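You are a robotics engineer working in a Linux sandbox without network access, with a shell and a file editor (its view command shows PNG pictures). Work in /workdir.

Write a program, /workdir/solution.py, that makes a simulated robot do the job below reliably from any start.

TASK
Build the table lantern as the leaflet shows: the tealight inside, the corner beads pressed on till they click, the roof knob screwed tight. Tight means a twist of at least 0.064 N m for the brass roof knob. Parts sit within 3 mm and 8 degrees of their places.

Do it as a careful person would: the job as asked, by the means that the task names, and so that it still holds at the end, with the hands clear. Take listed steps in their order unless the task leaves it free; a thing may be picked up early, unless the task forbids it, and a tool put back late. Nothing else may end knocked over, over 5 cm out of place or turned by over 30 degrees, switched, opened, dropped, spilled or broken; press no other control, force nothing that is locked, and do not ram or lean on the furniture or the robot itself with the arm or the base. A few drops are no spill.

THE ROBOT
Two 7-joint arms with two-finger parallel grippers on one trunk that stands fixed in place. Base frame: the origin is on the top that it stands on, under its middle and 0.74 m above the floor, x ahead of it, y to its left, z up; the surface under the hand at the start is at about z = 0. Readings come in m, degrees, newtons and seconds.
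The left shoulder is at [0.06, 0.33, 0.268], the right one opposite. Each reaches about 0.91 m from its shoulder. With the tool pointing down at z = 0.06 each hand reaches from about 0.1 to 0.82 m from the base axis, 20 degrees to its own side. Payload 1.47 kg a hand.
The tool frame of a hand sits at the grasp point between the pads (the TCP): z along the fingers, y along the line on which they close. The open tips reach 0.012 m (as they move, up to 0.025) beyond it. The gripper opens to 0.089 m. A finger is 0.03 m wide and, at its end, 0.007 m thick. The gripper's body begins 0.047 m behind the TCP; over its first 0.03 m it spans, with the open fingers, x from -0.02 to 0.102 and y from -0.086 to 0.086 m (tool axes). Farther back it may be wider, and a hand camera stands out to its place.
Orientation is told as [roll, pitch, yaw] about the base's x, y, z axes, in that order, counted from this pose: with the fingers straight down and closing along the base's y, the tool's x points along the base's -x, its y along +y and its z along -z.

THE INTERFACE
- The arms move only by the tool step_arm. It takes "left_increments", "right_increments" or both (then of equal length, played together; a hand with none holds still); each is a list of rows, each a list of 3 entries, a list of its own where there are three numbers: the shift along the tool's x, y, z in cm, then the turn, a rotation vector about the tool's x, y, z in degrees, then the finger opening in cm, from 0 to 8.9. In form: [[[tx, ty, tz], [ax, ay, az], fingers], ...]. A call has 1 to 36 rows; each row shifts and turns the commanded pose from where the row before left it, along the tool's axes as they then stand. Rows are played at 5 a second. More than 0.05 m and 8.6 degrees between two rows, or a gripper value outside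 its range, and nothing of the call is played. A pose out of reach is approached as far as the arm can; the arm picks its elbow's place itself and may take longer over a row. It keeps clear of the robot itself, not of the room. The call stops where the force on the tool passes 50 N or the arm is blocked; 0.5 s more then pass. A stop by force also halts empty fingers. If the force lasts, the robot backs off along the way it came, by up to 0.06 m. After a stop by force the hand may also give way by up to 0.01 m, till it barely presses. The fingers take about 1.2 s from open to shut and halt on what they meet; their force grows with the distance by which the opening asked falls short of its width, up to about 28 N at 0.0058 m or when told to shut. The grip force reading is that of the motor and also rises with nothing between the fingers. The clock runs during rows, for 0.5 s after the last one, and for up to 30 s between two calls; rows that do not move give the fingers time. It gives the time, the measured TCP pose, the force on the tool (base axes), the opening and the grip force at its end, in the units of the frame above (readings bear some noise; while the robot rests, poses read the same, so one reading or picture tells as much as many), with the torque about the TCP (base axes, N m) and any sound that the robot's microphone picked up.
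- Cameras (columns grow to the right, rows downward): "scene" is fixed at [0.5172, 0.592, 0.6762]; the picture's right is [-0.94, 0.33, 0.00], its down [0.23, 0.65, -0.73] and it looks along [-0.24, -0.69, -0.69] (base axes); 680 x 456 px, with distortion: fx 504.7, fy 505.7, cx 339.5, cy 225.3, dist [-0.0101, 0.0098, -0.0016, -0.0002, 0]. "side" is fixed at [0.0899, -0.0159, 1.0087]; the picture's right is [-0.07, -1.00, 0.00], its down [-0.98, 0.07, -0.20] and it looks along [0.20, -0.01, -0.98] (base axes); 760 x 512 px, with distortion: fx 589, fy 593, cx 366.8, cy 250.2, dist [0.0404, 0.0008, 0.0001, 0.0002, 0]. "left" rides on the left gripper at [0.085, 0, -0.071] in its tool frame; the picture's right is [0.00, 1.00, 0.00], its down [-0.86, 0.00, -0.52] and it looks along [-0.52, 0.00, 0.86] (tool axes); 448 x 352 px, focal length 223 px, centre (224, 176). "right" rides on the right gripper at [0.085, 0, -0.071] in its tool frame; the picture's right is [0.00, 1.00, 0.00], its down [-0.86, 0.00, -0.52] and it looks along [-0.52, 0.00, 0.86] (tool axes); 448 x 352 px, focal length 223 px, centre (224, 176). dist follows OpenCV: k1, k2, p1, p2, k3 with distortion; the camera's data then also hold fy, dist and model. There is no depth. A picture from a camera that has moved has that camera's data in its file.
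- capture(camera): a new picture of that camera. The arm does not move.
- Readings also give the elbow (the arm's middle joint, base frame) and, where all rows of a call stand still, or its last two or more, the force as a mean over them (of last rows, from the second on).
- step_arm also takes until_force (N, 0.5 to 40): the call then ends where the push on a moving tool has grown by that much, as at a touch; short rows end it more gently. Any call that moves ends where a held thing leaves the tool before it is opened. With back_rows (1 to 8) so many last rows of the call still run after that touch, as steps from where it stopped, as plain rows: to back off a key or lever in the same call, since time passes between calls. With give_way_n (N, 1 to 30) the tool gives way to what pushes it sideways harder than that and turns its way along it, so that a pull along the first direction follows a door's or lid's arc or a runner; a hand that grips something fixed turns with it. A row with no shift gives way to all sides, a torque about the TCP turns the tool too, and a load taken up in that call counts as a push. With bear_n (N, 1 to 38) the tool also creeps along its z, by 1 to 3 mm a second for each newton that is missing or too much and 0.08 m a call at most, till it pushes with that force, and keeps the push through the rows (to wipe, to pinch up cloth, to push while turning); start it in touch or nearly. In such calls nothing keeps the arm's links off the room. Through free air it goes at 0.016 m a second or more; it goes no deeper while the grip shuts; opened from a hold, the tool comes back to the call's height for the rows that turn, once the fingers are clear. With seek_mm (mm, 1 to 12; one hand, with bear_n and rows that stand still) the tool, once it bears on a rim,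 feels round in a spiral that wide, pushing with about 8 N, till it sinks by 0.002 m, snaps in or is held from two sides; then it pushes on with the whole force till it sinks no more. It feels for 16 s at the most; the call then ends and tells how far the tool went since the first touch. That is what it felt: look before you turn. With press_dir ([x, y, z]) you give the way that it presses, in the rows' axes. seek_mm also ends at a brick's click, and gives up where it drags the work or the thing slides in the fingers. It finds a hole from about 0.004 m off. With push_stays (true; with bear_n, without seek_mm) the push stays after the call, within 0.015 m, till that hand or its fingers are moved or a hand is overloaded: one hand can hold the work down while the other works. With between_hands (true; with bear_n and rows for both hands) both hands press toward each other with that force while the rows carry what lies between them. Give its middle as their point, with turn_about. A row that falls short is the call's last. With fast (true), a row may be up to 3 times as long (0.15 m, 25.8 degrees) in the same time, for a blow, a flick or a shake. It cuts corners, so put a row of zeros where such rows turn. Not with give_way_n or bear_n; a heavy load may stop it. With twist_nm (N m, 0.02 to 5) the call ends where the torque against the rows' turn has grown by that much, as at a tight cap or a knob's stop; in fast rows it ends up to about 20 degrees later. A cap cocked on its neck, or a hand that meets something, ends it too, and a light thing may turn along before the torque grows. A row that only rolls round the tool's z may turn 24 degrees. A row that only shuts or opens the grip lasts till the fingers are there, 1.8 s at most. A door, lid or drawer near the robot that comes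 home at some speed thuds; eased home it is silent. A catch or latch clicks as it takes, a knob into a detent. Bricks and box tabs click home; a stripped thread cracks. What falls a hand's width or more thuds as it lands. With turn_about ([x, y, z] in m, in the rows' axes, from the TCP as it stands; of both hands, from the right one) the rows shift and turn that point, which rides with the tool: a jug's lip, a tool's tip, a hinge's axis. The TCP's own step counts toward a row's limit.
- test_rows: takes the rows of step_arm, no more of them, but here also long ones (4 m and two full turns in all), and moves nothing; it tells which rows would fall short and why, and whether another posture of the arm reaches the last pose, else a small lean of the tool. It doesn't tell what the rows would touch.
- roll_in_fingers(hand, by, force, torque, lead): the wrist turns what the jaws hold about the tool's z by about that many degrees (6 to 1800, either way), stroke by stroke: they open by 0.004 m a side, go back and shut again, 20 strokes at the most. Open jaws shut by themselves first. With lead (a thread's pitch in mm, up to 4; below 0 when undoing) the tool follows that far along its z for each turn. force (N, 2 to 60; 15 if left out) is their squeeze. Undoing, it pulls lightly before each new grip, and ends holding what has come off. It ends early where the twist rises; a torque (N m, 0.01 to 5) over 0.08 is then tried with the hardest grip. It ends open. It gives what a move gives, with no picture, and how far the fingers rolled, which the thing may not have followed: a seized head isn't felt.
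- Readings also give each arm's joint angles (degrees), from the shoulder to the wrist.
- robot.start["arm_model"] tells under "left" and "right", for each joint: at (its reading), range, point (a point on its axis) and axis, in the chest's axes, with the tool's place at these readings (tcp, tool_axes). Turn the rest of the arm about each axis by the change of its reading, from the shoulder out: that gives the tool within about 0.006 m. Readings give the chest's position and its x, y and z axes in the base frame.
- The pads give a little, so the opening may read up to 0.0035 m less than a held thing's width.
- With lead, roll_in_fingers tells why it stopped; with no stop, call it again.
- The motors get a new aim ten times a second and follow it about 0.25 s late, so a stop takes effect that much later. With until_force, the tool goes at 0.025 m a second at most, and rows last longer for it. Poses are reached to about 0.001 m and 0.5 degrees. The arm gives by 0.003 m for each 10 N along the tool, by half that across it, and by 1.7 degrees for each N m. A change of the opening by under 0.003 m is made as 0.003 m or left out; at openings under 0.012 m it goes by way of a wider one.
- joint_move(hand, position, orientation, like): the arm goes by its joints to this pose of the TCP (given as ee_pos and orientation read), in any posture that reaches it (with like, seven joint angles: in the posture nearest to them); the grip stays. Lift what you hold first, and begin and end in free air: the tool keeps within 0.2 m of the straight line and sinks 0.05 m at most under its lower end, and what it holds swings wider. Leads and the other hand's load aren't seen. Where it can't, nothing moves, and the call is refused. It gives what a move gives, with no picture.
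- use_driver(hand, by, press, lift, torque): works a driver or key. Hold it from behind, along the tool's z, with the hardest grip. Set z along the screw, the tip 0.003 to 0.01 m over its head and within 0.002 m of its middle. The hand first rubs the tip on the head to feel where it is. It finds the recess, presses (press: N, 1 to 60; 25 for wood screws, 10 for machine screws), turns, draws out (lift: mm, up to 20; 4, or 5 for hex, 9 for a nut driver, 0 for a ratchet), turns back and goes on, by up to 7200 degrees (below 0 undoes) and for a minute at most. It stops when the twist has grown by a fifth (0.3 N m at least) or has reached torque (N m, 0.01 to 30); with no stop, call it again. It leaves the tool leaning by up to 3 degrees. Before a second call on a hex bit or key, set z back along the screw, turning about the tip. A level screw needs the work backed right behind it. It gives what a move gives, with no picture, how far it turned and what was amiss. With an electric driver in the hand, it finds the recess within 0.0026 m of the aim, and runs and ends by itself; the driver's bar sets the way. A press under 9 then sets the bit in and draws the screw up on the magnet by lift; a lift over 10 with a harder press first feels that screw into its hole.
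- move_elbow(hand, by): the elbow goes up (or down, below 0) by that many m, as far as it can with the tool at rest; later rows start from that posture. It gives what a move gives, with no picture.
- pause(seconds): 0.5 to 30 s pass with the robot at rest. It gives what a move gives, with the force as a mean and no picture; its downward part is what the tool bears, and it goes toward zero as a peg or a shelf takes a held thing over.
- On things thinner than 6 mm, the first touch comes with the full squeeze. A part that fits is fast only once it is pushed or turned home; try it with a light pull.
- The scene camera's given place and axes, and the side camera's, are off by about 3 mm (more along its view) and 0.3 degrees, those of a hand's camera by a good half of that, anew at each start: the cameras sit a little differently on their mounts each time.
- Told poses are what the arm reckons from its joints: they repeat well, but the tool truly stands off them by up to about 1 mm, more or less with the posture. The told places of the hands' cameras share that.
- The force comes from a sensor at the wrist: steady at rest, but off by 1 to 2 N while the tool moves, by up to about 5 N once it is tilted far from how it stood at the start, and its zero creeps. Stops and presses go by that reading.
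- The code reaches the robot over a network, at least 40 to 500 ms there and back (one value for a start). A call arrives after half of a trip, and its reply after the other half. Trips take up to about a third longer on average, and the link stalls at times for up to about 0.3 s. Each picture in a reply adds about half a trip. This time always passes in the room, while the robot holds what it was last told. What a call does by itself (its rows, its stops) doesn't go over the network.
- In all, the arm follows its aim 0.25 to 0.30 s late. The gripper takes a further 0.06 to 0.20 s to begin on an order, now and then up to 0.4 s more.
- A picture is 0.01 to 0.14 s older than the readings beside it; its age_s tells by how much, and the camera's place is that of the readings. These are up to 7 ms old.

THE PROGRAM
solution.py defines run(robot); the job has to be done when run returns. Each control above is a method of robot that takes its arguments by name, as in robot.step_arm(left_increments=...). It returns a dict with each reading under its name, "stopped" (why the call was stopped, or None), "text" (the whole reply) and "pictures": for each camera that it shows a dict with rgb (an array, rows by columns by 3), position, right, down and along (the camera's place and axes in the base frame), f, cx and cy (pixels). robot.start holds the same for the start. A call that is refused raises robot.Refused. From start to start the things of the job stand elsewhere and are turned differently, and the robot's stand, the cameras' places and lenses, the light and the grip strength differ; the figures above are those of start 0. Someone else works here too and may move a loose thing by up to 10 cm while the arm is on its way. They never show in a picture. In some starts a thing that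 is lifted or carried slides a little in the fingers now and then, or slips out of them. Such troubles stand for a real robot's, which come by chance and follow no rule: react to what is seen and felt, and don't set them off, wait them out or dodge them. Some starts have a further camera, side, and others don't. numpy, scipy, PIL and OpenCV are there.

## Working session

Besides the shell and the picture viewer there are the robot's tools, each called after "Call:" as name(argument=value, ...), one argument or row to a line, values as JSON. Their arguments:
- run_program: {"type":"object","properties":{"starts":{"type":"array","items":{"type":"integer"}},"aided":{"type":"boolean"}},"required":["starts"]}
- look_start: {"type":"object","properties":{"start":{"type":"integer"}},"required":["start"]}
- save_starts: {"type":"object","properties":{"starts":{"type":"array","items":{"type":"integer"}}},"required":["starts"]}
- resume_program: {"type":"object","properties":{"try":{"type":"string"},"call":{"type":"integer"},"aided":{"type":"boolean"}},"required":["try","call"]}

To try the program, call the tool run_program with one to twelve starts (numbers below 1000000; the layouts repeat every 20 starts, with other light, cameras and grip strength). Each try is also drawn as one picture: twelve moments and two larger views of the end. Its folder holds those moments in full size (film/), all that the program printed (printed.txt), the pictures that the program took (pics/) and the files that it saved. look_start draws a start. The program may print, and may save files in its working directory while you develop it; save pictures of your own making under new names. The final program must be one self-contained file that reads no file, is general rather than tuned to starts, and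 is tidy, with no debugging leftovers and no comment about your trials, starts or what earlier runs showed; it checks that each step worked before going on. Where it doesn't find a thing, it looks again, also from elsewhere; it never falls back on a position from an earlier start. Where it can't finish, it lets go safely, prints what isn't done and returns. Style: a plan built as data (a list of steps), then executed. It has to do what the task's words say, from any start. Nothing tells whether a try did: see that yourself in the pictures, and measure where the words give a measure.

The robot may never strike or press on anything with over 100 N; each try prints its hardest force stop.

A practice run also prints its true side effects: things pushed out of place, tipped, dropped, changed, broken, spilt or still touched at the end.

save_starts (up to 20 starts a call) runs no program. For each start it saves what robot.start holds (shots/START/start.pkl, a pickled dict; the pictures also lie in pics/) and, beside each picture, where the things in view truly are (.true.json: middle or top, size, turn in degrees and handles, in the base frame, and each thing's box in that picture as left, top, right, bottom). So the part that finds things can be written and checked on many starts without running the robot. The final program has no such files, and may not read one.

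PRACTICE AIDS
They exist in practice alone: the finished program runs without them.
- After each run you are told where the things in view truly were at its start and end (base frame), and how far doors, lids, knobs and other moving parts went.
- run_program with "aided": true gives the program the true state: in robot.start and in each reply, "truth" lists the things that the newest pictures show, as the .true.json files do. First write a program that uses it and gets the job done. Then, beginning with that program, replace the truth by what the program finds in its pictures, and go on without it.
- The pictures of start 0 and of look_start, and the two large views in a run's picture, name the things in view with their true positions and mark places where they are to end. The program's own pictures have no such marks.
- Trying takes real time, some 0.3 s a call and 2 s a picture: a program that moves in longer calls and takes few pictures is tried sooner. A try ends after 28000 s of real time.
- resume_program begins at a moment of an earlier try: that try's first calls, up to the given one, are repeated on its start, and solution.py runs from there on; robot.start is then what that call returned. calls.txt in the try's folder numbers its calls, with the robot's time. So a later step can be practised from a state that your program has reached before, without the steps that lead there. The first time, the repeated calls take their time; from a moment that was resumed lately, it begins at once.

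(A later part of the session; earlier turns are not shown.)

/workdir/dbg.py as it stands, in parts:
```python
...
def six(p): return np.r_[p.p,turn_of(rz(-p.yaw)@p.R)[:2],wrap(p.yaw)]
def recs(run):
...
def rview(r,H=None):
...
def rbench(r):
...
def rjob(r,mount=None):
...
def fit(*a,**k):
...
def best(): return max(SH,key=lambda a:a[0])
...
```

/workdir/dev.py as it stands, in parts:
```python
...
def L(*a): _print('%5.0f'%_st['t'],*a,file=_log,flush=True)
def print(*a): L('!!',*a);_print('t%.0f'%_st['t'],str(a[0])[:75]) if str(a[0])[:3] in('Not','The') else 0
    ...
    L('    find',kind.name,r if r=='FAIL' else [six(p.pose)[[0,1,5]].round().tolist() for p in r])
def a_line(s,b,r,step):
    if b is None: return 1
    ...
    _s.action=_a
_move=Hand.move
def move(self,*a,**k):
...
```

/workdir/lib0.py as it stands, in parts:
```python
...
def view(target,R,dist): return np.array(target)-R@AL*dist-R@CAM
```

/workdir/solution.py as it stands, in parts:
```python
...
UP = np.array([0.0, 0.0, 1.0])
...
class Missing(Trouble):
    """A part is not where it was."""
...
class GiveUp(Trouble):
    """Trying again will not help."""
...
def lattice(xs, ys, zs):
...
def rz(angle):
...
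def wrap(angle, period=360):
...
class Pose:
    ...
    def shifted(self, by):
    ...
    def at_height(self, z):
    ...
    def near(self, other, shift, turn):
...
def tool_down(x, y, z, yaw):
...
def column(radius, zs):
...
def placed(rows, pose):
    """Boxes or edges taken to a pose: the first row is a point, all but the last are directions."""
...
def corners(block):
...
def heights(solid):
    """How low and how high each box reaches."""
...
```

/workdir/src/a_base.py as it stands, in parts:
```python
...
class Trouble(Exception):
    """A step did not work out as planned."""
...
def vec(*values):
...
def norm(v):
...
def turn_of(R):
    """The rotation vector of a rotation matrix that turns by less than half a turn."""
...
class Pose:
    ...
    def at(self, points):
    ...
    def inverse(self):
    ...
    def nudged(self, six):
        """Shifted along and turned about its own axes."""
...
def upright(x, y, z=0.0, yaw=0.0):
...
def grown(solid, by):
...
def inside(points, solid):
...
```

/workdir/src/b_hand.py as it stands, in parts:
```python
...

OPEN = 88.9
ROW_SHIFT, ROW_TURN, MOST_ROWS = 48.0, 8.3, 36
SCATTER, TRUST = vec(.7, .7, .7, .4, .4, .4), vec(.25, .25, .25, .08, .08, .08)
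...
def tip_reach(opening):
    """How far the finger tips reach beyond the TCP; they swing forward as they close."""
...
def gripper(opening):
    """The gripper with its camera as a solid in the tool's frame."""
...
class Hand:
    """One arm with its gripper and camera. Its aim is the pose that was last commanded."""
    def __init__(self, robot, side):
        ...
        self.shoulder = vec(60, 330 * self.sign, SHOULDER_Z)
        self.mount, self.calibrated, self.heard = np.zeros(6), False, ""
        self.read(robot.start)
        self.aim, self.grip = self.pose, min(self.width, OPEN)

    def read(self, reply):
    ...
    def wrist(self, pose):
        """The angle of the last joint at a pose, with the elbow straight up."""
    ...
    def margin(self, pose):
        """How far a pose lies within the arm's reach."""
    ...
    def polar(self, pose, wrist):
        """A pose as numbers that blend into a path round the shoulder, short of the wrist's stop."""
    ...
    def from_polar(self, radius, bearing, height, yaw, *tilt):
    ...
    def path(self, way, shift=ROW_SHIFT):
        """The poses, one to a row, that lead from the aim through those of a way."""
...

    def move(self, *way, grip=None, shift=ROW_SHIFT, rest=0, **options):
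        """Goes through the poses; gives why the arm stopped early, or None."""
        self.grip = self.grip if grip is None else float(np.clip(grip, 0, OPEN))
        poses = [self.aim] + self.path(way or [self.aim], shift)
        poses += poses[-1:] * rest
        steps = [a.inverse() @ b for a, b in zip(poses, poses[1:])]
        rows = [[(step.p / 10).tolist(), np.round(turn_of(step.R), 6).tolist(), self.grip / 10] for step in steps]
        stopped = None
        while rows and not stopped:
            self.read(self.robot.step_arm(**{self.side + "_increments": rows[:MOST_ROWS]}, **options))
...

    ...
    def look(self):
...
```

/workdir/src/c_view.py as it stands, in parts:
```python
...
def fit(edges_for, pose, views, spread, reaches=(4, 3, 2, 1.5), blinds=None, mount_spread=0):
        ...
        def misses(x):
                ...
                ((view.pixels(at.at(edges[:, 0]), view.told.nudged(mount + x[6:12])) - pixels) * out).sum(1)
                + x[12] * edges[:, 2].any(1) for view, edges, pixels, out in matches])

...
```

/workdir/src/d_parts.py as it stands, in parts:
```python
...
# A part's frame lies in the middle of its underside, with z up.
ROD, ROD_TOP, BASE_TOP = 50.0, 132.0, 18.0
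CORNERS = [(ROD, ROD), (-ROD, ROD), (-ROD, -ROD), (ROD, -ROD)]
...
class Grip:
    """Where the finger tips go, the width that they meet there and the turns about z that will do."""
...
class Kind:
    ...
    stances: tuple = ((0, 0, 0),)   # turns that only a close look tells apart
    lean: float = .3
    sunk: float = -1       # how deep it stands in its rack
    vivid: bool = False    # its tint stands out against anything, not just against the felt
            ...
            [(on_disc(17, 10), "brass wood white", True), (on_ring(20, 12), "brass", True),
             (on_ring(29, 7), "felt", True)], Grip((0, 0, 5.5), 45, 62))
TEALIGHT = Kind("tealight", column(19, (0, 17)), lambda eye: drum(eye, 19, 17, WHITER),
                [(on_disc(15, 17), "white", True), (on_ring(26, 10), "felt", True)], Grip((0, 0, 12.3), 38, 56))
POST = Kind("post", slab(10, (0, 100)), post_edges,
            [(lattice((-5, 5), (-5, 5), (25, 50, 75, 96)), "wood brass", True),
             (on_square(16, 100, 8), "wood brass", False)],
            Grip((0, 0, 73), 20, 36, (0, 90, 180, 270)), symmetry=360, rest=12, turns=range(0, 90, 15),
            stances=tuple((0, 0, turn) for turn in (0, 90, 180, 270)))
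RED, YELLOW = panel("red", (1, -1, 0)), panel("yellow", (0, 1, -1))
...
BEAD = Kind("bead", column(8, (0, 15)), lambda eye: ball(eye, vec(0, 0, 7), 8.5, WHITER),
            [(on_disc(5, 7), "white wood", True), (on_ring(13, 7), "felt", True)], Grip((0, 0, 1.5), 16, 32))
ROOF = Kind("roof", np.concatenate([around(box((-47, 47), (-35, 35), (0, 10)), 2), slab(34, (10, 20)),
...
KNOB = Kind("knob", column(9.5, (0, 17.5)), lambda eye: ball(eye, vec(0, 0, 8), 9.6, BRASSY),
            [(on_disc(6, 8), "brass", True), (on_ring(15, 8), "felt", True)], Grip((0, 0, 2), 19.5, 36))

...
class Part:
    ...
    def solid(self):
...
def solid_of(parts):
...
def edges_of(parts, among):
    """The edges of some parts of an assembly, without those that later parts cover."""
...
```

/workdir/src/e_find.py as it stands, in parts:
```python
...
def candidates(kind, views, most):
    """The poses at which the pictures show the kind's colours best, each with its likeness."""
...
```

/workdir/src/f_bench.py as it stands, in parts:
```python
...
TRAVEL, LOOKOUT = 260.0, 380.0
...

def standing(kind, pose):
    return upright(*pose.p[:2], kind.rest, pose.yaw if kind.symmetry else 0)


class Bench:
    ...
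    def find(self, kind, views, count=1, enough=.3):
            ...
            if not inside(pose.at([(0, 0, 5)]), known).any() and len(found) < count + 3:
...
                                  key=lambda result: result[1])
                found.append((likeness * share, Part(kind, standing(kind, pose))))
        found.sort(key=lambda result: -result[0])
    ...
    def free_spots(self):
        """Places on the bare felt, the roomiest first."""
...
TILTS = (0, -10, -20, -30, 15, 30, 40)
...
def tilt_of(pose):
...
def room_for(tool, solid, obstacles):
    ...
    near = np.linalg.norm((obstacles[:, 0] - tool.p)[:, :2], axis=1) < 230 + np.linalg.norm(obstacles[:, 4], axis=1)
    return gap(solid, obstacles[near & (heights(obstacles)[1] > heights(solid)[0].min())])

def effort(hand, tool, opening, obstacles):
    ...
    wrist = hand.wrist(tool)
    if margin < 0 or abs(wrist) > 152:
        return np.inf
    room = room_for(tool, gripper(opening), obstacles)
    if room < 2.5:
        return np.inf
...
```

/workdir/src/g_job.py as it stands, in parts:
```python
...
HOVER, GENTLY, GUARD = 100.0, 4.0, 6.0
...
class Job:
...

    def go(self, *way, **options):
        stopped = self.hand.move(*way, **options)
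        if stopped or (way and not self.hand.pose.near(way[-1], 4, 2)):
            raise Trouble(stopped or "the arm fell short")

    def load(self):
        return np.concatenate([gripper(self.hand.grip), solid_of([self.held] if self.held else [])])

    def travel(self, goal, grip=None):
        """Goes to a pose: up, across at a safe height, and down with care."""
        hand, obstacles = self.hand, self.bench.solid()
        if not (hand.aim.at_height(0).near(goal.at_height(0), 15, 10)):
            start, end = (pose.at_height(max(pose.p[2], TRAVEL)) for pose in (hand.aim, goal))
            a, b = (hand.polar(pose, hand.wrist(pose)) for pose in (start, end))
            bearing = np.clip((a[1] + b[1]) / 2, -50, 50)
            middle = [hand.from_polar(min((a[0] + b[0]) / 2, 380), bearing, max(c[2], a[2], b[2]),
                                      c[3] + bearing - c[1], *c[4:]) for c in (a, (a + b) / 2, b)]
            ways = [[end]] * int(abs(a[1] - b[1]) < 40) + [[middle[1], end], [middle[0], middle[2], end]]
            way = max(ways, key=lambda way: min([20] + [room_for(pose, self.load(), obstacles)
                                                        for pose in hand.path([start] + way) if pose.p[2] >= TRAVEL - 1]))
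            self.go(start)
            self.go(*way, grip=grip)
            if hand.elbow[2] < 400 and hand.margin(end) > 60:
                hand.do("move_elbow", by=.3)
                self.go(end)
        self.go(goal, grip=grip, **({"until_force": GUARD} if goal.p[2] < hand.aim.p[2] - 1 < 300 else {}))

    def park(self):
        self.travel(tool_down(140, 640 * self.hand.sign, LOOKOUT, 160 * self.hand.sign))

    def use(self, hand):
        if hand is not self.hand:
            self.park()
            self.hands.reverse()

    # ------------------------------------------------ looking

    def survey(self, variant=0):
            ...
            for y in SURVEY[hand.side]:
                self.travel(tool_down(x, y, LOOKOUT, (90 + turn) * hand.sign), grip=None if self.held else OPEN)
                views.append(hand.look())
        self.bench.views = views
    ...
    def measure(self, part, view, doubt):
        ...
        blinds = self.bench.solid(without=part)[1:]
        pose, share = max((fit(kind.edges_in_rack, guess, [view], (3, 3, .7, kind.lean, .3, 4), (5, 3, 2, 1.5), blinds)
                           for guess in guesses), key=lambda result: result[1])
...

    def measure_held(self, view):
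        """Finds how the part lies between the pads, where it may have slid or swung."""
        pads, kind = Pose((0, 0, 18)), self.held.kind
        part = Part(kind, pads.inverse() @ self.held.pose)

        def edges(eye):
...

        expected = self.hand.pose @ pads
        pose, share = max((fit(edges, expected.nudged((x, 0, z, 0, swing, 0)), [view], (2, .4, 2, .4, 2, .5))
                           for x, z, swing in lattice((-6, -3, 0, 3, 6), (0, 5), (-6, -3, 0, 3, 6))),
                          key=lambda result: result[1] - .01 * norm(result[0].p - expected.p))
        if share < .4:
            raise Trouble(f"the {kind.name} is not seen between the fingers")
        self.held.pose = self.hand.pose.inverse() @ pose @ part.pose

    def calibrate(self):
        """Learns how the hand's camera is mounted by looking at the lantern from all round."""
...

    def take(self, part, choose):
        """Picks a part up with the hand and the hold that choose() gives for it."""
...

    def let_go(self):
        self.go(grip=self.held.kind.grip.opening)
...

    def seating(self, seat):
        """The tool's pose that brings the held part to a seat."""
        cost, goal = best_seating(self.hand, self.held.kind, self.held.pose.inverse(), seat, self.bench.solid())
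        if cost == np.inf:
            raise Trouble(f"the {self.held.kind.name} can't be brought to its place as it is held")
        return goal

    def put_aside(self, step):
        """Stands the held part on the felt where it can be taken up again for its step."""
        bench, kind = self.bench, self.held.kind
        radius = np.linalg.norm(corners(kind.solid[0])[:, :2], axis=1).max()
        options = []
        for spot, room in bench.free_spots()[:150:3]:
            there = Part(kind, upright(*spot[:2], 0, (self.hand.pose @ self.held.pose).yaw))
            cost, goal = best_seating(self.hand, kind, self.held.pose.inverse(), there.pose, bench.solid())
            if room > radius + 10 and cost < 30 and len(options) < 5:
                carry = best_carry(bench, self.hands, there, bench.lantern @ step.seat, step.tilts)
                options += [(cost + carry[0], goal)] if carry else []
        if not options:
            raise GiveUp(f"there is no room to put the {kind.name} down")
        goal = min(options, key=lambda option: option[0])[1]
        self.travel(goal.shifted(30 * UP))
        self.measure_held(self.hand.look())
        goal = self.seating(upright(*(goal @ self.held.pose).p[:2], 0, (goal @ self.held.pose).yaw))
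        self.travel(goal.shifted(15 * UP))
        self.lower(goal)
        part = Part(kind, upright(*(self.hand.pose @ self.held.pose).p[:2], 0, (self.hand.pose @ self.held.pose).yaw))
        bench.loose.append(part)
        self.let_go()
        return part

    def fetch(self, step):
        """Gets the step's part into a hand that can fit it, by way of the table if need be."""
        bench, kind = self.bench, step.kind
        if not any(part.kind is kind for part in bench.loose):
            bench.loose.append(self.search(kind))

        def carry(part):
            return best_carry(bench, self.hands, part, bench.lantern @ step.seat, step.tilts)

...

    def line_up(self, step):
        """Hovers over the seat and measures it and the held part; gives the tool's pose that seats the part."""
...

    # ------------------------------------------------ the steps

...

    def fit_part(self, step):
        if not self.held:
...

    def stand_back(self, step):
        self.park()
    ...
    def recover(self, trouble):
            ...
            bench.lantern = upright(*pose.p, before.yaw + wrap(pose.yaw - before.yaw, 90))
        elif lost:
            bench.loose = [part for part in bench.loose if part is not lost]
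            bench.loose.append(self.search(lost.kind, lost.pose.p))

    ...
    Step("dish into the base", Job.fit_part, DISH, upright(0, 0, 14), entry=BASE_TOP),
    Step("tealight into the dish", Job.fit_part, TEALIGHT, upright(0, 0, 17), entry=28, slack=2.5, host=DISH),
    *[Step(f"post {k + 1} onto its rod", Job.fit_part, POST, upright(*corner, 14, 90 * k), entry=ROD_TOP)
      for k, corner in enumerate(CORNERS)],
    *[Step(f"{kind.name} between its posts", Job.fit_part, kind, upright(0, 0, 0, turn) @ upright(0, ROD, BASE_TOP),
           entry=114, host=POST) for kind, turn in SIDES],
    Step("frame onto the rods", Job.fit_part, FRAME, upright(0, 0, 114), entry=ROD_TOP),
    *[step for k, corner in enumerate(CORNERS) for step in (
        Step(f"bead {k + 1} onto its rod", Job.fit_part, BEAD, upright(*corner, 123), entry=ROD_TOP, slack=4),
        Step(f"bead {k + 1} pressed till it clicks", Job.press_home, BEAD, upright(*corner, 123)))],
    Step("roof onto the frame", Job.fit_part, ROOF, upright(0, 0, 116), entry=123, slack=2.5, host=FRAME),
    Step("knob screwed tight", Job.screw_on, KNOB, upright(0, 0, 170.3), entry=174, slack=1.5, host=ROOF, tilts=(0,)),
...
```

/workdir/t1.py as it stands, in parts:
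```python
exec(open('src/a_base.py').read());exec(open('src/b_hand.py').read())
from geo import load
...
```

```bash
cd /workdir && cat runs/026_start0/grid.txt
```

```text
30 50 ooooooooooooooo
30 0 Xoooooooooooooo
30 -50 ooooooooooooooo
30 -100 ooooooooooooooo
30 -150 Xoooooooooooooo
30 -200 XXXoooooooooooo
30 -250 XXXXXoooooooooo
30 -300 XXXXXXXoooooXXX
130 50 ooooooooooooooo
130 0 ooooooooooooooo
130 -50 ooooooooooooooo
130 -100 ooooooooooooooo
130 -150 Xoooooooooooooo
130 -200 XXXoooooooooooo
130 -250 XXXXooooooooooo
130 -300 XXXXXXooooooXXX
260 50 ooooooooooooooo
260 0 ooooooooooooooo
260 -50 ooooooooooooooo
260 -100 ooooooooooooooo
260 -150 ooooooooooooooo
260 -200 XXXoooooooooooo
260 -250 XXXXooooooooooo
260 -300 XXXXoooooo.....
left hand would fall short: row 4, 5, 6 (row 4: the arm would meet the other arm; short by 0.061 m and 5.0 degrees; no clear posture reaches the last pose from here; it does with the tool turned by [-15.0, -2.0, 0.0] degrees about the base axes)
left hand would fall short: row 4, 5, 6 (row 4: the arm would meet the other arm; short by 0.125 m and 10.0 degrees; no clear posture reaches the last pose from here)
left hand would fall short: row 4, 5, 6 (row 4: the arm would meet the other arm; short by 0.061 m and 5.0 degrees; no clear posture reaches the last pose from here; it does with the tool turned by [-30.0, -2.0, 0.0] degrees about the base axes)
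left hand would fall short: row 4, 5, 6 (row 4: the arm would meet the other arm; short by 0.048 m and 4.0 degrees; another posture of the arm reaches the last pose)
left hand would fall short: row 4, 5 (row 4: the arm would meet the other arm; short by 0.021 m and 2.0 degrees; another posture of the arm reaches the last pose)
left hand would fall short: row 5, 6 (row 5: the arm would meet the robot's body; short by 0.032 m and 0.0 degrees; no clear posture reaches the last pose from here)
```

```bash
cd /workdir && python - <<'E'
p='src/g_job.py';s=open(p).read()
a=s.index("    def measure_held(self, view):");b=s.index("    def calibrate(self):")
s=s[:a]+'''    def measure_held(self, view):
        """Finds how the part lies between the pads, where it may have slid down or swung."""
        kind, pads = self.held.kind, upright(*view.tool.at((0, 0, PAD)), view.tool.yaw)
        part = Part(kind, pads.inverse() @ view.tool @ self.held.pose)

        def edges(eye):
            return part.edges(eye) * vec(1, 1, kind.vivid)[:, None]

        spread = (.2, .4, 2, .2 * kind.swing, kind.swing, .25 * kind.swing)
        pose, share = max((fit(edges, pads.nudged((0, 0, z, 0, swing, 0)), [view], spread)
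                           for z in (0, -3, -6, -9) for swing in set(np.linspace(-3, 3, 5) * kind.swing)),
                          key=lambda result: result[1] - .01 * norm(result[0].p - pads.p))
        if share < .4:
            raise Trouble(f"the {kind.name} is not seen between the fingers")
        self.held.pose = view.tool.inverse() @ pose @ part.pose

'''+s[b:]
s=s.replace("(3, 3, .7, kind.lean, .3, 4)","(3, 3, .2, kind.lean, .3, 4)")
open(p,'w').write(s)
p='src/b_hand.py';s=open(p).read()
s=s.replace("OPEN = 88.9\n","OPEN, PAD = 88.9, 18.0\n")
open(p,'w').write(s)
p='src/c_view.py';s=open(p).read()
s=s.replace("+ x[12] * edges[:, 2].any(1) for view","+ x[12] for view")
open(p,'w').write(s)
p='src/d_parts.py';s=open(p).read()
s=s.replace("""    lean: float = .3
""","""    lean: float = .3       # how far it may lean where it stands
    swing: float = 2       # how much of a swing between the pads a picture can tell
""")
s=s.replace("Grip((0, 0, 5.5), 45, 62))","Grip((0, 0, 6.5), 45, 62), swing=.3)").replace("Grip((0, 0, 12.3), 38, 56))","Grip((0, 0, 11.5), 38, 56), swing=.3)")
s=s.replace("Grip((0, 0, 1.5), 16, 32))","Grip((0, 0, 1.5), 16, 32), swing=0)").replace("Grip((0, 0, 2), 19.5, 36))","Grip((0, 0, 2), 19.5, 36), swing=0)")
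open(p,'w').write(s)
E
cat > t.py <<'E'
from dbg import *
import re,sys
for s in (0,1,4,5,6,7):
    R=recs(f'025_start{s}');log=open(f'runs/025_start{s}/log.txt').read();print('#',s)
    for i,r in enumerate(R):
        if r['held'] and not R[i-1]['held']:
            j,v=rjob(r);SH.clear();b=j.held.pose;P=upright(*v.tool.at((0,0,18)),v.tool.yaw)
            # re-measure the pick
            j0,v0=rjob(R[i-1]);part=min((p for p in j0.bench.loose if p.kind is j.held.kind),key=lambda p:norm(p.pose.p-v0.tool.p));old=Part(part.kind,part.pose)
            try: j.measure_held(v)
            except Trouble: pass
            d=P.inverse()@v.tool@j.held.pose@b.inverse()@v.tool.inverse()@P
            m=re.search(r'lower (\S+)',log[log.index(f'look {i} '):])
            print(i,j.held.kind.name[:6],'t%.0f'%tilt_of(v.tool),'%.2f'%best()[0],np.r_[d.p,turn_of(d.R)].round(1),m and m.group(1))
E
OMP_NUM_THREADS=1 python t.py | sed 's/  */ /g'
```

```text
# 0
11 dish t0 0.89 [-0. -0.2 -1.3 -0. 0.5 -0. ] None
# 1
11 dish t0 0.84 [-0. -0.4 -1. -0. 0.9 -0. ] 1.6
15 tealig t10 0.86 [ 0. 0.1 -0.6 0. 0.9 -0. ] -1.0
19 tealig t0 0.75 [ 0.1 -0.5 -0.8 -0. -0.9 -0. ] -2.1
29 post t0 0.99 [ 0.1 -0.8 0.3 0.2 0.3 0.1] -0.4
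33 post t0 0.95 [ 0.1 -0.5 0.9 0.2 0.1 0.1] -0.4
37 post t0 0.88 [ 0. -0.1 -0.1 -0.1 0.5 0. ] -0.9
41 post t0 0.97 [ 0.3 0.5 -0.1 0. 0.3 -0. ] -0.4
44 blue p t0 0.98 [ 0.1 0.5 0.9 0.2 0.1 -0.3] 0.5
47 green t0 0.89 [-0.3 0.1 1.3 0.1 -0.6 -0.1] -0.3
50 yellow t1 0.83 [ 0.1 -0.5 0.1 -0.2 -0.4 0.2] -0.6
53 red pa t0 0.93 [ 0.2 -0.6 -0.5 0. -0.1 0.5] -0.3
56 frame t0 0.92 [ 0.2 -0.9 -0.4 0.1 -0. -0.1] 0.2
59 bead t0 0.63 [ 0. -0.1 -0.1 0. 0. 0. ] 5.2
65 bead t10 0.81 [ 0. 0.4 -0.4 0. -0. 0. ] 4.5
# 4
11 dish t0 0.88 [ 0. -0.3 -0.4 -0. 0. -0. ] -0.6
14 tealig t0 0.84 [ 0.1 -0.5 -0.1 -0. -0.9 -0. ] -0.9
20 post t0 0.89 [ 0.1 0.2 0.9 -0.2 0.2 0. ] -0.4
28 post t0 0.89 [ 0.4 -0.5 0. 0.4 0.8 0.1] -1.0
47 post t20 0.82 [ 0. 0.2 0.1 0.2 0. -0.1] -0.0
51 post t0 0.95 [-0. 0.6 -0.5 -0.3 0.1 -0.1] -0.2
54 blue p t0 0.96 [-0.1 0.2 0.4 -0. 0.2 -0.1] -0.2
57 green t0 1.00 [-0.2 -0.2 -5.1 0. -0.2 0.2] 6.4
64 yellow t0 0.85 [-0.2 0.2 0.1 -0.1 0.4 0.2] 0.4
69 red pa t30 0.98 [-0. 0.2 -5.8 0. -2.6 0.1] 0.6
73 frame t0 0.92 [ 0.5 0.1 1. 0. -0.1 0.1] 0.7
76 bead t0 0.93 [ 0. -0.2 0.3 0. -0. 0. ] 6.4
82 bead t10 0.74 [ 0. 0.7 -0.4 0. -0. -0. ] 6.8
87 bead t20 0.82 [0. 0.2 0.2 0. 0. 0. ] -0.8
96 bead t0 1.00 [ 0. 0.6 0.2 0. 0. -0. ] 8.4
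# 5
11 dish t0 0.95 [ 0. 0.1 -1.2 0. -0.9 0. ] -0.6
14 tealig t0 0.89 [ 0.1 0. -2.3 0. -0.5 0. ] 6.5
19 post t0 0.87 [ 0.1 0.1 -0.3 0.3 0.2 -0.2] -1.7
27 post t0 0.91 [ 0. 0.4 -0.8 -0.6 0.5 0. ] -0.7
31 post t0 0.94 [ 0.1 -0.1 -0.4 -0.1 0.9 -0. ] -0.6
35 post t0 0.95 [ 0. 0.7 -0.8 -0.2 0.4 -0.1] -1.0
38 blue p t0 1.00 [-0.2 0.1 0.1 -0.1 -0. 0.2] 0.4
41 green t0 0.89 [-0.1 -0.6 1.7 0.2 -0.3 0.4] 0.1
44 yellow t0 0.97 [-0. -0.2 -0.2 0.1 0.4 0.2] -0.7
47 red pa t0 0.86 [ 0.2 0.3 0.7 0.1 0.3 -0.3] -0.3
50 frame t0 0.84 [ 0.1 -0. 0.1 0.1 0.2 -0. ] -0.3
# 6
11 dish t0 0.85 [ 0. 0.2 -0.7 0. -0.4 0. ] -0.4
14 tealig t0 0.87 [0.1 0.2 0.3 0. 0.5 0. ] -1.6
24 post t0 0.81 [ 0.3 -0.5 -0.8 -0. 4. 0. ] -1.4
29 post t0 0.84 [ 0. -0.2 0.1 0.1 -0. -0.1] 115.5
34 post t0 0.95 [ 0.2 0.3 -1.1 0.1 0.7 -0.2] -0.9
38 post t0 0.91 [-0. 0.1 -0.3 0.4 0.8 -0.3] -1.0
41 blue p t0 0.98 [ 0.1 0.2 -4.2 -0.2 0.1 -0.1] -0.1
45 green t0 0.98 [ 0.1 -0.3 -0.1 -0.1 0.1 0. ] -0.0
48 yellow t0 0.96 [-0. 0.1 -2.9 -0.1 0. 0.1] 0.6
51 red pa t0 0.97 [ 0.2 0.2 -2.3 -0. 0. 0.3] 1.0
# 7
11 dish t0 0.89 [-0. -0.3 -0.2 -0. -0. -0. ] -0.7
14 tealig t0 0.79 [ 0. -0.6 -0.2 -0. -0.9 -0. ] -1.7
19 post t0 0.95 [-0. -1.1 -0. 0.6 1.1 -0.2] 1.9
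27 post t0 0.96 [ 0.1 -0.7 -0.3 0.3 0.2 0.1] -0.8
31 post t0 0.88 [ 0. -0.6 0.1 -0.1 1.2 0.2] -1.7
35 post t0 0.93 [ 0. 0.2 -0.2 0.1 0.3 -0.1] -1.1
38 blue p t0 0.98 [ 0.1 -0. 0.1 0.1 -0. -0. ] 0.2
41 green t0 0.88 [-0. -0.4 -1.7 0. 0.4 0.3] -1.0
44 yellow t0 0.98 [ 0. 0.2 0.5 -0. -0.1 -0.2] 0.1
47 red pa t0 0.95 [ 0.1 -0.1 0.3 -0.2 -0.2 0.2] -0.6
50 frame t0 0.92 [ 0.7 0.3 0.7 -0.1 0.1 -0.2] 0.5
53 bead t0 0.84 [ 0. -0.2 0.7 -0. -0. -0. ] -0.2
63 bead t0 0.89 [ 0. -0.2 0.5 0. 0. -0. ] 6.3
67 bead t20 0.77 [ 0. 0.4 1.6 -0. -0. -0. ] 8.1
79 bead t20 0.86 [ 0. 0.6 0.2 -0. 0. 0. ] 6.3
88 roof t0 0.88 [-0.3 0.2 1.8 0.1 -0.1 -0. ] 1.9
91 knob t20 1.00 [-0. -0.1 0.5 -0. 0. 0. ] 5.1
```

```bash
cd /workdir && cat > t.py <<'E'
from dbg import *
R=recs('025_start4')
for I in ((32,33),(34,35,36,37,38),(39,40,41,42,43)):
    b,_=rbench(R[I[0]]);V=[rview(R[i]) for i in I];known=grown(b.solid()[1:],3)
    print(I)
    for pose,l in candidates(POST,V,6):
        print('  ',six(pose)[[0,1,5]].round(),'%.2f'%l,inside(pose.at([(0,0,5)]),known).any(),[round(max(fit(POST.edges,pose.nudged((0,0,0,*t)),[v],(4,4,0,.3,0,5))[1] for t in POST.stances),2) for v in V])
E
OMP_NUM_THREADS=1 python t.py | sed 's/  */ /g; s/np.float64//g'
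```

```text
(32, 33)
 [ 475. -168. 15.] 0.85 True [(0.89), (0.94)]
 [ 623. -496. 30.] 0.82 False [(0.31), 0.0]
 [ 421. -497. 60.] 0.81 True [(0.38), 0.0]
 [ 470. -129. 45.] 0.77 False [(0.42), (0.47)]
 [655. -91. 0.] 0.75 False [(0.22), 0.0]
 [ 269. -318. 15.] 0.72 True [0.0, (0.26)]
(34, 35, 36, 37, 38)
 [ 474. -165. 0.] 0.69 True [(0.86), 0.0, 0.0, 0.0, 0.0]
 [ 419. -537. 15.] 0.66 False [(0.36), (0.46), (0.38), 0.0, 0.0]
 [ 413. -502. 30.] 0.63 False [(0.47), (0.43), (0.36), 0.0, 0.0]
 [252. -28. 75.] 0.62 True [(0.57), 0.0, 0.0, 0.0, (0.35)]
 [ 216. -303. 75.] 0.62 True [(0.56), (0.35), 0.0, 0.0, 0.0]
 [ 506. -203. 15.] 0.62 False [(0.5), 0.0, 0.0, 0.0, 0.0]
(39, 40, 41, 42, 43)
 [ 476. -166. 30.] 0.85 True [0.0, (0.95), (0.66), (0.99), 0.0]
 [ 467. -130. 30.] 0.80 False [0.0, (0.94), (0.97), (0.88), 0.0]
 [ 201. -263. 45.] 0.80 True [0.0, 0.0, (0.65), (0.6), 0.0]
 [ 603. -480. 45.] 0.68 False [0.0, 0.0, (0.47), (0.36), (0.26)]
 [ 632. -141. 60.] 0.68 False [0.0, (0.38), (0.56), (0.54), 0.0]
 [ 234. -284. 30.] 0.66 True [0.0, 0.0, (0.4), (0.24), 0.0]
```

```bash
cd /workdir && python - <<'E'
def sub(p,pairs):
    s=open(p).read()
    for a,b in pairs:
        assert a in s,(p,a)
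        s=s.replace(a,b)
    open(p,'w').write(s)
def between(p,a,b,new):
    s=open(p).read();i=s.index(a);j=s.index(b,i) if b else len(s)
    open(p,'w').write(s[:i]+new+s[j:])
sub('src/b_hand.py',[("""        self.mount, self.calibrated, self.heard = np.zeros(6), False, ""
""","""        self.mount, self.calibrated, self.heard = np.zeros(6), False, ""
        self.barred = []    # poses that have turned out to be beyond it
"""),
("""        steps = [a.inverse() @ b for a, b in zip(poses, poses[1:])]
        rows = [[(step.p / 10).tolist(), np.round(turn_of(step.R), 6).tolist(), self.grip / 10] for step in steps]
        stopped = None
""","""        rows, stopped = self.rows(poses), None
"""),
("""        poses = [self.aim] + self.path(way or [self.aim], shift)
""","""        poses = self.path(way or [self.aim], shift)
"""),
("""    def move(self""","""    def rows(self, poses):
        steps = [a.inverse() @ b for a, b in zip([self.aim] + poses, poses)]
        return [[(step.p / 10).tolist(), np.round(turn_of(step.R), 6).tolist(), self.grip / 10] for step in steps]

    def reaches(self, way):
        poses = self.path(way)
        rows = self.rows(poses[::-1 - len(poses) // MOST_ROWS][::-1])
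        return "every row is in reach" in self.robot.test_rows(**{self.side + "_increments": rows})["text"]

    def move(self""")])
sub('src/d_parts.py',[("stances=tuple((0, 0, turn) for turn in (0, 90, 180, 270)))","stances=tuple(lattice(0, 0, np.arange(0, 360, 22.5))))"),
("rest=12, turns=range(0, 90, 15),","rest=12,")])
sub('src/f_bench.py',[("""                pose, share = max((fit(kind.edges_in_rack, pose, [view], (4, 4, 0, kind.lean, 0, 5)) for view in views),
                                  key=lambda result: result[1])
""","""                pose, share = max((fit(kind.edges_in_rack, pose.nudged((0, 0, 0, *turn)), [view],
                                       (4, 4, 0, kind.lean, 0, 5)) for view in views for turn in kind.stances),
                                  key=lambda result: result[1])
"""),
("""

def standing(""","""SHOULDERS = np.concatenate([placed(column(100, (0, 400)), upright(60, y)) for y in (330, -330)])


def standing("""),
("heights(solid)[0].min())])","heights(solid)[0].min() + 3)])"),
("""    if margin < 0 or abs(wrist) > 152:
        return np.inf
    room = room_for(tool, gripper(opening), obstacles)
""","""    if margin < 0 or abs(wrist) > 152 or any(tool.near(pose, 25, 8) for pose in hand.barred):
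        return np.inf
    room = room_for(tool, gripper(opening), np.concatenate([obstacles, SHOULDERS]))
""")])
p='src/g_job.py'
between(p,"    def go(self","    def park(self)",'''    def go(self, *way, **options):
        stopped = self.hand.move(*way, **options)
        if stopped or (way and not self.hand.pose.near(way[-1], 4, 2)):
            raise Trouble(stopped or "the arm fell short")

    def route(self, goal):
        """The way up, across at a safe height and round the shoulder to a pose over the goal."""
        hand, obstacles = self.hand, self.bench.solid()
        load = np.concatenate([gripper(hand.grip), solid_of([self.held] if self.held else [])])
        start, end = (pose.at_height(max(pose.p[2], TRAVEL)) for pose in (hand.aim, goal))
        a, b = (hand.polar(pose, hand.wrist(pose)) for pose in (start, end))
        bearing = np.clip((a[1] + b[1]) / 2, -50, 50)
        middle = [hand.from_polar(min((a[0] + b[0]) / 2, 380), bearing, max(a[2], b[2]), c[3] + bearing - c[1], *c[4:])
                  for c in (a, (a + b) / 2, b)]
        ways = [[start, end]] * int(abs(a[1] - b[1]) < 40) + [[start, middle[1], end], [start, middle[0], middle[2], end]]
        return max(ways, key=lambda way: min([20] + [room_for(pose, load, obstacles)
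                                                     for pose in hand.path(way) if pose.p[2] >= TRAVEL - 1]))

    def reaches(self, goal):
        """Asks the robot whether the hand can get to a pose; if not, it is left out of all plans."""
        if not self.hand.reaches(self.route(goal) + [goal]):
            self.hand.barred.append(goal)
        return goal not in self.hand.barred

    def travel(self, goal, grip=None):
        """Goes to a pose, and down to it with care."""
        hand, grip = self.hand, None if self.held else grip
        if not hand.aim.at_height(0).near(goal.at_height(0), 15, 10):
            start, *way = self.route(goal)
            self.go(start)
            self.go(*way, grip=grip)
            if hand.elbow[2] < 400 and hand.margin(way[-1]) > 60:
                hand.do("move_elbow", by=.3)
                self.go(way[-1])
        self.go(goal, grip=grip, **({"until_force": GUARD} if goal.p[2] < hand.aim.p[2] - 1 else {}))

''')
sub(p,[(", grip=None if self.held else OPEN)\n                views",", OPEN)\n                views"),(""",
                        grip=None if self.held else OPEN)""",", OPEN)")])
between(p,"    def take(self","    def let_go(self)",'''    def choose(self, step, parts):
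        """Puts the hand to work that best fetches one of the parts; gives that part and the hold on it."""
        bench, seat = self.bench, self.bench.lantern @ step.seat
        for _ in range(40):
            options = [(*carry, part) for part in parts if (carry := best_carry(bench, self.hands, part, seat, step.tilts))]
            direct = bool(options)
            options = options or [(*option, part) for part in parts
                                  for option in pick_options(bench, self.hands, part, TILTS)]
            if not options:
                break
            _, hand, hold, part = min(options, key=lambda option: option[0])
            self.use(hand)
            if self.reaches(part.pose @ hold) and (
                    not direct or self.reaches(best_seating(hand, step.kind, hold, seat, bench.solid(without=part))[1])):
                return part, hold
        raise GiveUp(f"the {step.kind.name} is out of reach")

    def take(self, step):
        """Picks up a part for the step."""
        bench, kind = self.bench, step.kind
        if not any(part.kind is kind for part in bench.loose):
            bench.loose.append(self.search(kind))
        parts = [part for part in bench.loose if part.kind is kind]
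        for _ in range(3):
            part, hold = self.choose(step, parts)
            self.calibrate()
            parts, planned = [part], part.pose @ hold
            self.travel(planned.shifted(HOVER * UP), kind.grip.opening)
            self.measure(part, self.hand.look(), doubt=4)
            if planned.near(part.pose @ hold, 12, 8):
                break
        hand = self.hand
        self.travel((part.pose @ hold).shifted(HOVER * UP))
        self.go(part.pose @ hold, until_force=GENTLY)
        self.measure(part, hand.look(), doubt=0)
        if not hand.pose.near(part.pose @ hold, 1.5, 1.5):
            self.go(part.pose @ hold, until_force=GENTLY)
        self.go(grip=0)
        if abs(hand.width - kind.grip.width) > 2:
            raise Missing(part)
        self.held = Part(kind, hand.pose.inverse() @ part.pose)
        bench.loose.remove(part)
        self.go(hand.aim.shifted(25 * UP), until_force=20)

''')
between(p,"    def seating(self","    def line_up(self",'''    def seating(self, seat):
        """The tool's pose that brings the held part to a seat, or None."""
        cost, goal = best_seating(self.hand, self.held.kind, self.held.pose.inverse(), seat, self.bench.solid())
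        return goal if cost < np.inf else None

    def put_aside(self, step):
        """Stands the held part on the felt where it can be taken up again for its step."""
        bench, kind, options = self.bench, self.held.kind, []
        radius = np.linalg.norm(corners(kind.solid[0])[:, :2], axis=1).max()
        for spot, room in bench.free_spots()[:150:3]:
            there = Part(kind, upright(*spot[:2], 0, (self.hand.pose @ self.held.pose).yaw))
            cost, goal = best_seating(self.hand, kind, self.held.pose.inverse(), there.pose, bench.solid())
            if room > radius + 10 and cost < 30 and len(options) < 5 and self.reaches(goal):
                carry = best_carry(bench, self.hands, there, bench.lantern @ step.seat, step.tilts)
                options += [(cost + carry[0], goal)] if carry else []
        if not options:
            raise GiveUp(f"there is no room to put the {kind.name} down")
        goal = min(options, key=lambda option: option[0])[1]
        spot = goal @ self.held.pose
        self.travel(goal.shifted(30 * UP))
        self.measure_held(self.hand.look())
        goal = spot @ self.held.pose.inverse()
        self.travel(goal.shifted(15 * UP))
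        self.lower(goal)
        bench.loose.append(Part(kind, spot))
        self.let_go()

    def fetch(self, step):
        """Gets the step's part into a hand that can fit it, by way of the table if need be."""
        for _ in range(4):
            if not self.held:
                self.take(step)
            while (goal := self.seating(self.bench.lantern @ step.seat)) and tilt_of(goal) < max(np.abs(step.tilts)) + 8:
                if self.reaches(goal):
                    return goal
            self.put_aside(step)
        raise Trouble(f"found no grip on the {step.kind.name} that gets it to its place")

''')
between(p,"    def line_up(self","    # ------------------------------------------------ the steps",'''    def line_up(self, step, goal):
        """Hovers over the seat and measures it and the held part; gives the tool's pose that seats the part."""
        bench, above = self.bench, (step.entry - step.seat.p[2] + 22) * UP
        hosts = [part for part in bench.built if part.kind is step.host and norm((part.pose.p - step.seat.p)[:2]) < 60]
        for _ in range(3):
            self.travel(goal.shifted(above))
            view, planned = self.hand.look(), goal @ self.held.pose
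            self.measure_held(view)
            self.measure_lantern([view])
            where = bench.lantern
            if hosts:
                blinds = np.concatenate([grown(bench.solid()[1:], -.6), grown(placed(self.held.solid, view.tool), 1)])
                pose, share = fit(edges_of(hosts, bench.built), where, [view], (.6, .6, .1, 0, 0, .5), (3, 2, 1.5), blinds)
                where = pose if share > .5 else where
            seat = where @ step.seat
            turn = wrap(seat.yaw - planned.yaw, step.kind.symmetry) if step.kind.symmetry else 0
            goal, before = upright(*seat.p, planned.yaw + turn) @ self.held.pose.inverse(), goal
            if effort(self.hand, goal, step.kind.grip.opening, bench.solid()) == np.inf:
                raise Trouble(f"the {step.kind.name} has to be turned or taken anew")
            if goal.near(before, 4, 2):
                break
        return goal

    def insert(self, step, goal):
        """Lowers the held part into its seat; where it lands on a rim, lifts it and tries again."""
        depth = step.entry - step.seat.p[2]
        for nudge in NUDGES:
            goal = self.line_up(step, goal).shifted(rz(self.hand.pose.yaw) @ (*nudge, 0))
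            self.go(goal.shifted((depth + 5) * UP), until_force=GUARD)
            left = self.lower(goal)
            if 2 < left < depth - 3:
                left = self.lower(goal, 2 * GENTLY)
            if left <= step.slack:
                return
            self.go(goal.shifted((depth + 22) * UP), until_force=20)
        raise Trouble(f"the {step.kind.name} does not go in")

    def press(self, part):
        """Presses a bead with the shut fingers until it clicks, with a fresh start where it jams."""
        hand = self.hand
        for nudge in NUDGES[1:5]:
            top = self.bench.lantern.at(part.pose.p + BEAD_HEIGHT * UP)
            goal = tool_down(*(top + (*nudge, tip_reach(0))), hand.aim.yaw)
            self.travel(goal.shifted(25 * UP), grip=0)
            hand.move(goal.shifted(-3 * UP), until_force=GENTLY, shift=4.5)
            if hand.pose.p[2] < goal.p[2] - 2:
                self.bench.built.remove(part)
                raise Missing(Part(BEAD, self.bench.lantern @ part.pose))
            for force in (12, 20, 29, 38):
                hand.move(rest=8, bear_n=force, give_way_n=2)
                if "snap" in hand.heard or (force > 12 and hand.pose.p[2] > goal.p[2] + 3):
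                    break
            hand.move(rest=3, bear_n=1, give_way_n=2)
            hand.move(hand.aim.shifted(30 * UP))
            if "snap" in hand.heard:
                return
            self.measure_lantern([hand.look()])
        raise Trouble("the bead did not click")

    def tighten(self):
        """Turns the knob on in small steps while bearing on it; gives the twist that it then takes."""
        hand = self.hand
        hand.move(grip=KNOB.grip.opening)
        idle = np.mean([hand.move(rest=4) or hand.twist for _ in range(3)])
        hand.move(grip=0)
        twists = [0]
        while len(twists) < 14 and min(twists[-2:]) < 1.45 * TIGHT:
            hand.move(hand.aim.nudged((0, 0, 0, 0, 0, 2.5)), rest=4, bear_n=8)
            twists.append(hand.twist - idle)
        hand.move(grip=KNOB.grip.opening)
        return np.mean(twists[-2:])

''')
between(p,"    def fit_part(self","    def stand_back(self",'''    def seated(self, step):
        return next((part for part in self.bench.built if part.pose is step.seat), None)

    def fit_part(self, step):
        if not self.seated(step):
            goal = self.fetch(step)
            self.hand.heard = ""
            self.insert(step, goal)
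            self.bench.built.append(Part(step.kind, step.seat))
            self.let_go()

    def press_on(self, step):
        self.fit_part(step)
        if "snap" not in self.hand.heard:
            self.measure_lantern([self.hand.look()])
            self.press(self.seated(step))

    def screw_on(self, step):
        """Sets the knob on its stud and turns it until it is tight."""
        if not self.seated(step):
            self.insert(step, self.fetch(step))
            self.bench.built.append(Part(step.kind, step.seat))
            self.held = None
        for _ in range(6):
            if self.hand.do("roll_in_fingers", by=720, force=20, torque=.08, lead=.7) and self.tighten() > 1.25 * TIGHT:
                self.hand.move(self.hand.aim.shifted(45 * UP))
                return
        raise GiveUp("the knob does not get tight")

''')
sub(p,[("""    *[step for k, corner in enumerate(CORNERS) for step in (
        Step(f"bead {k + 1} onto its rod", Job.fit_part, BEAD, upright(*corner, 123), entry=ROD_TOP, slack=4),
        Step(f"bead {k + 1} pressed till it clicks", Job.press_home, BEAD, upright(*corner, 123)))],
""","""    *[Step(f"bead {k + 1} pressed on till it clicks", Job.press_on, BEAD, upright(*corner, 123), entry=ROD_TOP, slack=4)
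      for k, corner in enumerate(CORNERS)],
"""),("14, 90 * k), entry=ROD_TOP)","14, 90 * k), entry=ROD_TOP, slack=8)"),("entry=114, host=POST)","entry=114, slack=8, host=POST)"),
("TEALIGHT, upright(0, 0, 17), entry=28, slack=2.5","TEALIGHT, upright(0, 0, 16), entry=28, slack=4"),
("""        elif lost:
            bench.loose = [part for part in bench.loose if part is not lost]
""","""        elif lost:
            bench.loose = [part for part in bench.loose if part is not lost]
""")])
sub('src/d_parts.py',[("ROD, ROD_TOP, BASE_TOP = 50.0, 132.0, 18.0","ROD, ROD_TOP, BASE_TOP, BEAD_HEIGHT = 50.0, 132.0, 18.0, 15.0")])
sub('dev.py',[("def a_line(s,b,r,step):","def a_line(s,b,r,step,goal):"),
("_move=Hand.move","""_reaches=Hand.reaches
def reaches(self,way):
    r=_reaches(self,way)
    if not r: L('    barred',self.side,way[-1].p.round(),'yaw %.0f tilt %.0f'%(wrap(way[-1].yaw),tilt_of(way[-1])))
    return r
Hand.reaches=reaches
_lg=Job.let_go
def let_go(self):
    _lg(self);self.hand.look()
Job.let_go=let_go
_do=Hand.do
def do(self,c,**k):
    r=_do(self,c,**k);L('    do',c,self.pose.p,'w %.1f'%self.width);return r
Hand.do=do
_move=Hand.move""")])
E
./mk.sh && python -m pyflakes solution.py 2>/dev/null | head; OMP_NUM_THREADS=1 python t17.py "[2,3,6]" 2>&1 | tail -30
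```

```text
Traceback (most recent call last):
  File "/workdir/t17.py", line 8, in <module>
    o,t=data(n);H={'left':FH(),'right':FH()};B=Bench();B.views=[mkview(c,H[s]) for tag,s,c in o if tag=='survey'];t0=time.time()
        ~~~~^^^
  File "/workdir/ds.py", line 3, in data
    f=glob.glob(f'/workdir/runs/0[01][089]_start{n}/data.pkl')[0]
      ~~~~~~~~~~~~~~~~~~~~~~~~~~~~~~~~~~~~~~~~~~~~~~~~~~~~~~~~^^^
IndexError: list index out of range
```

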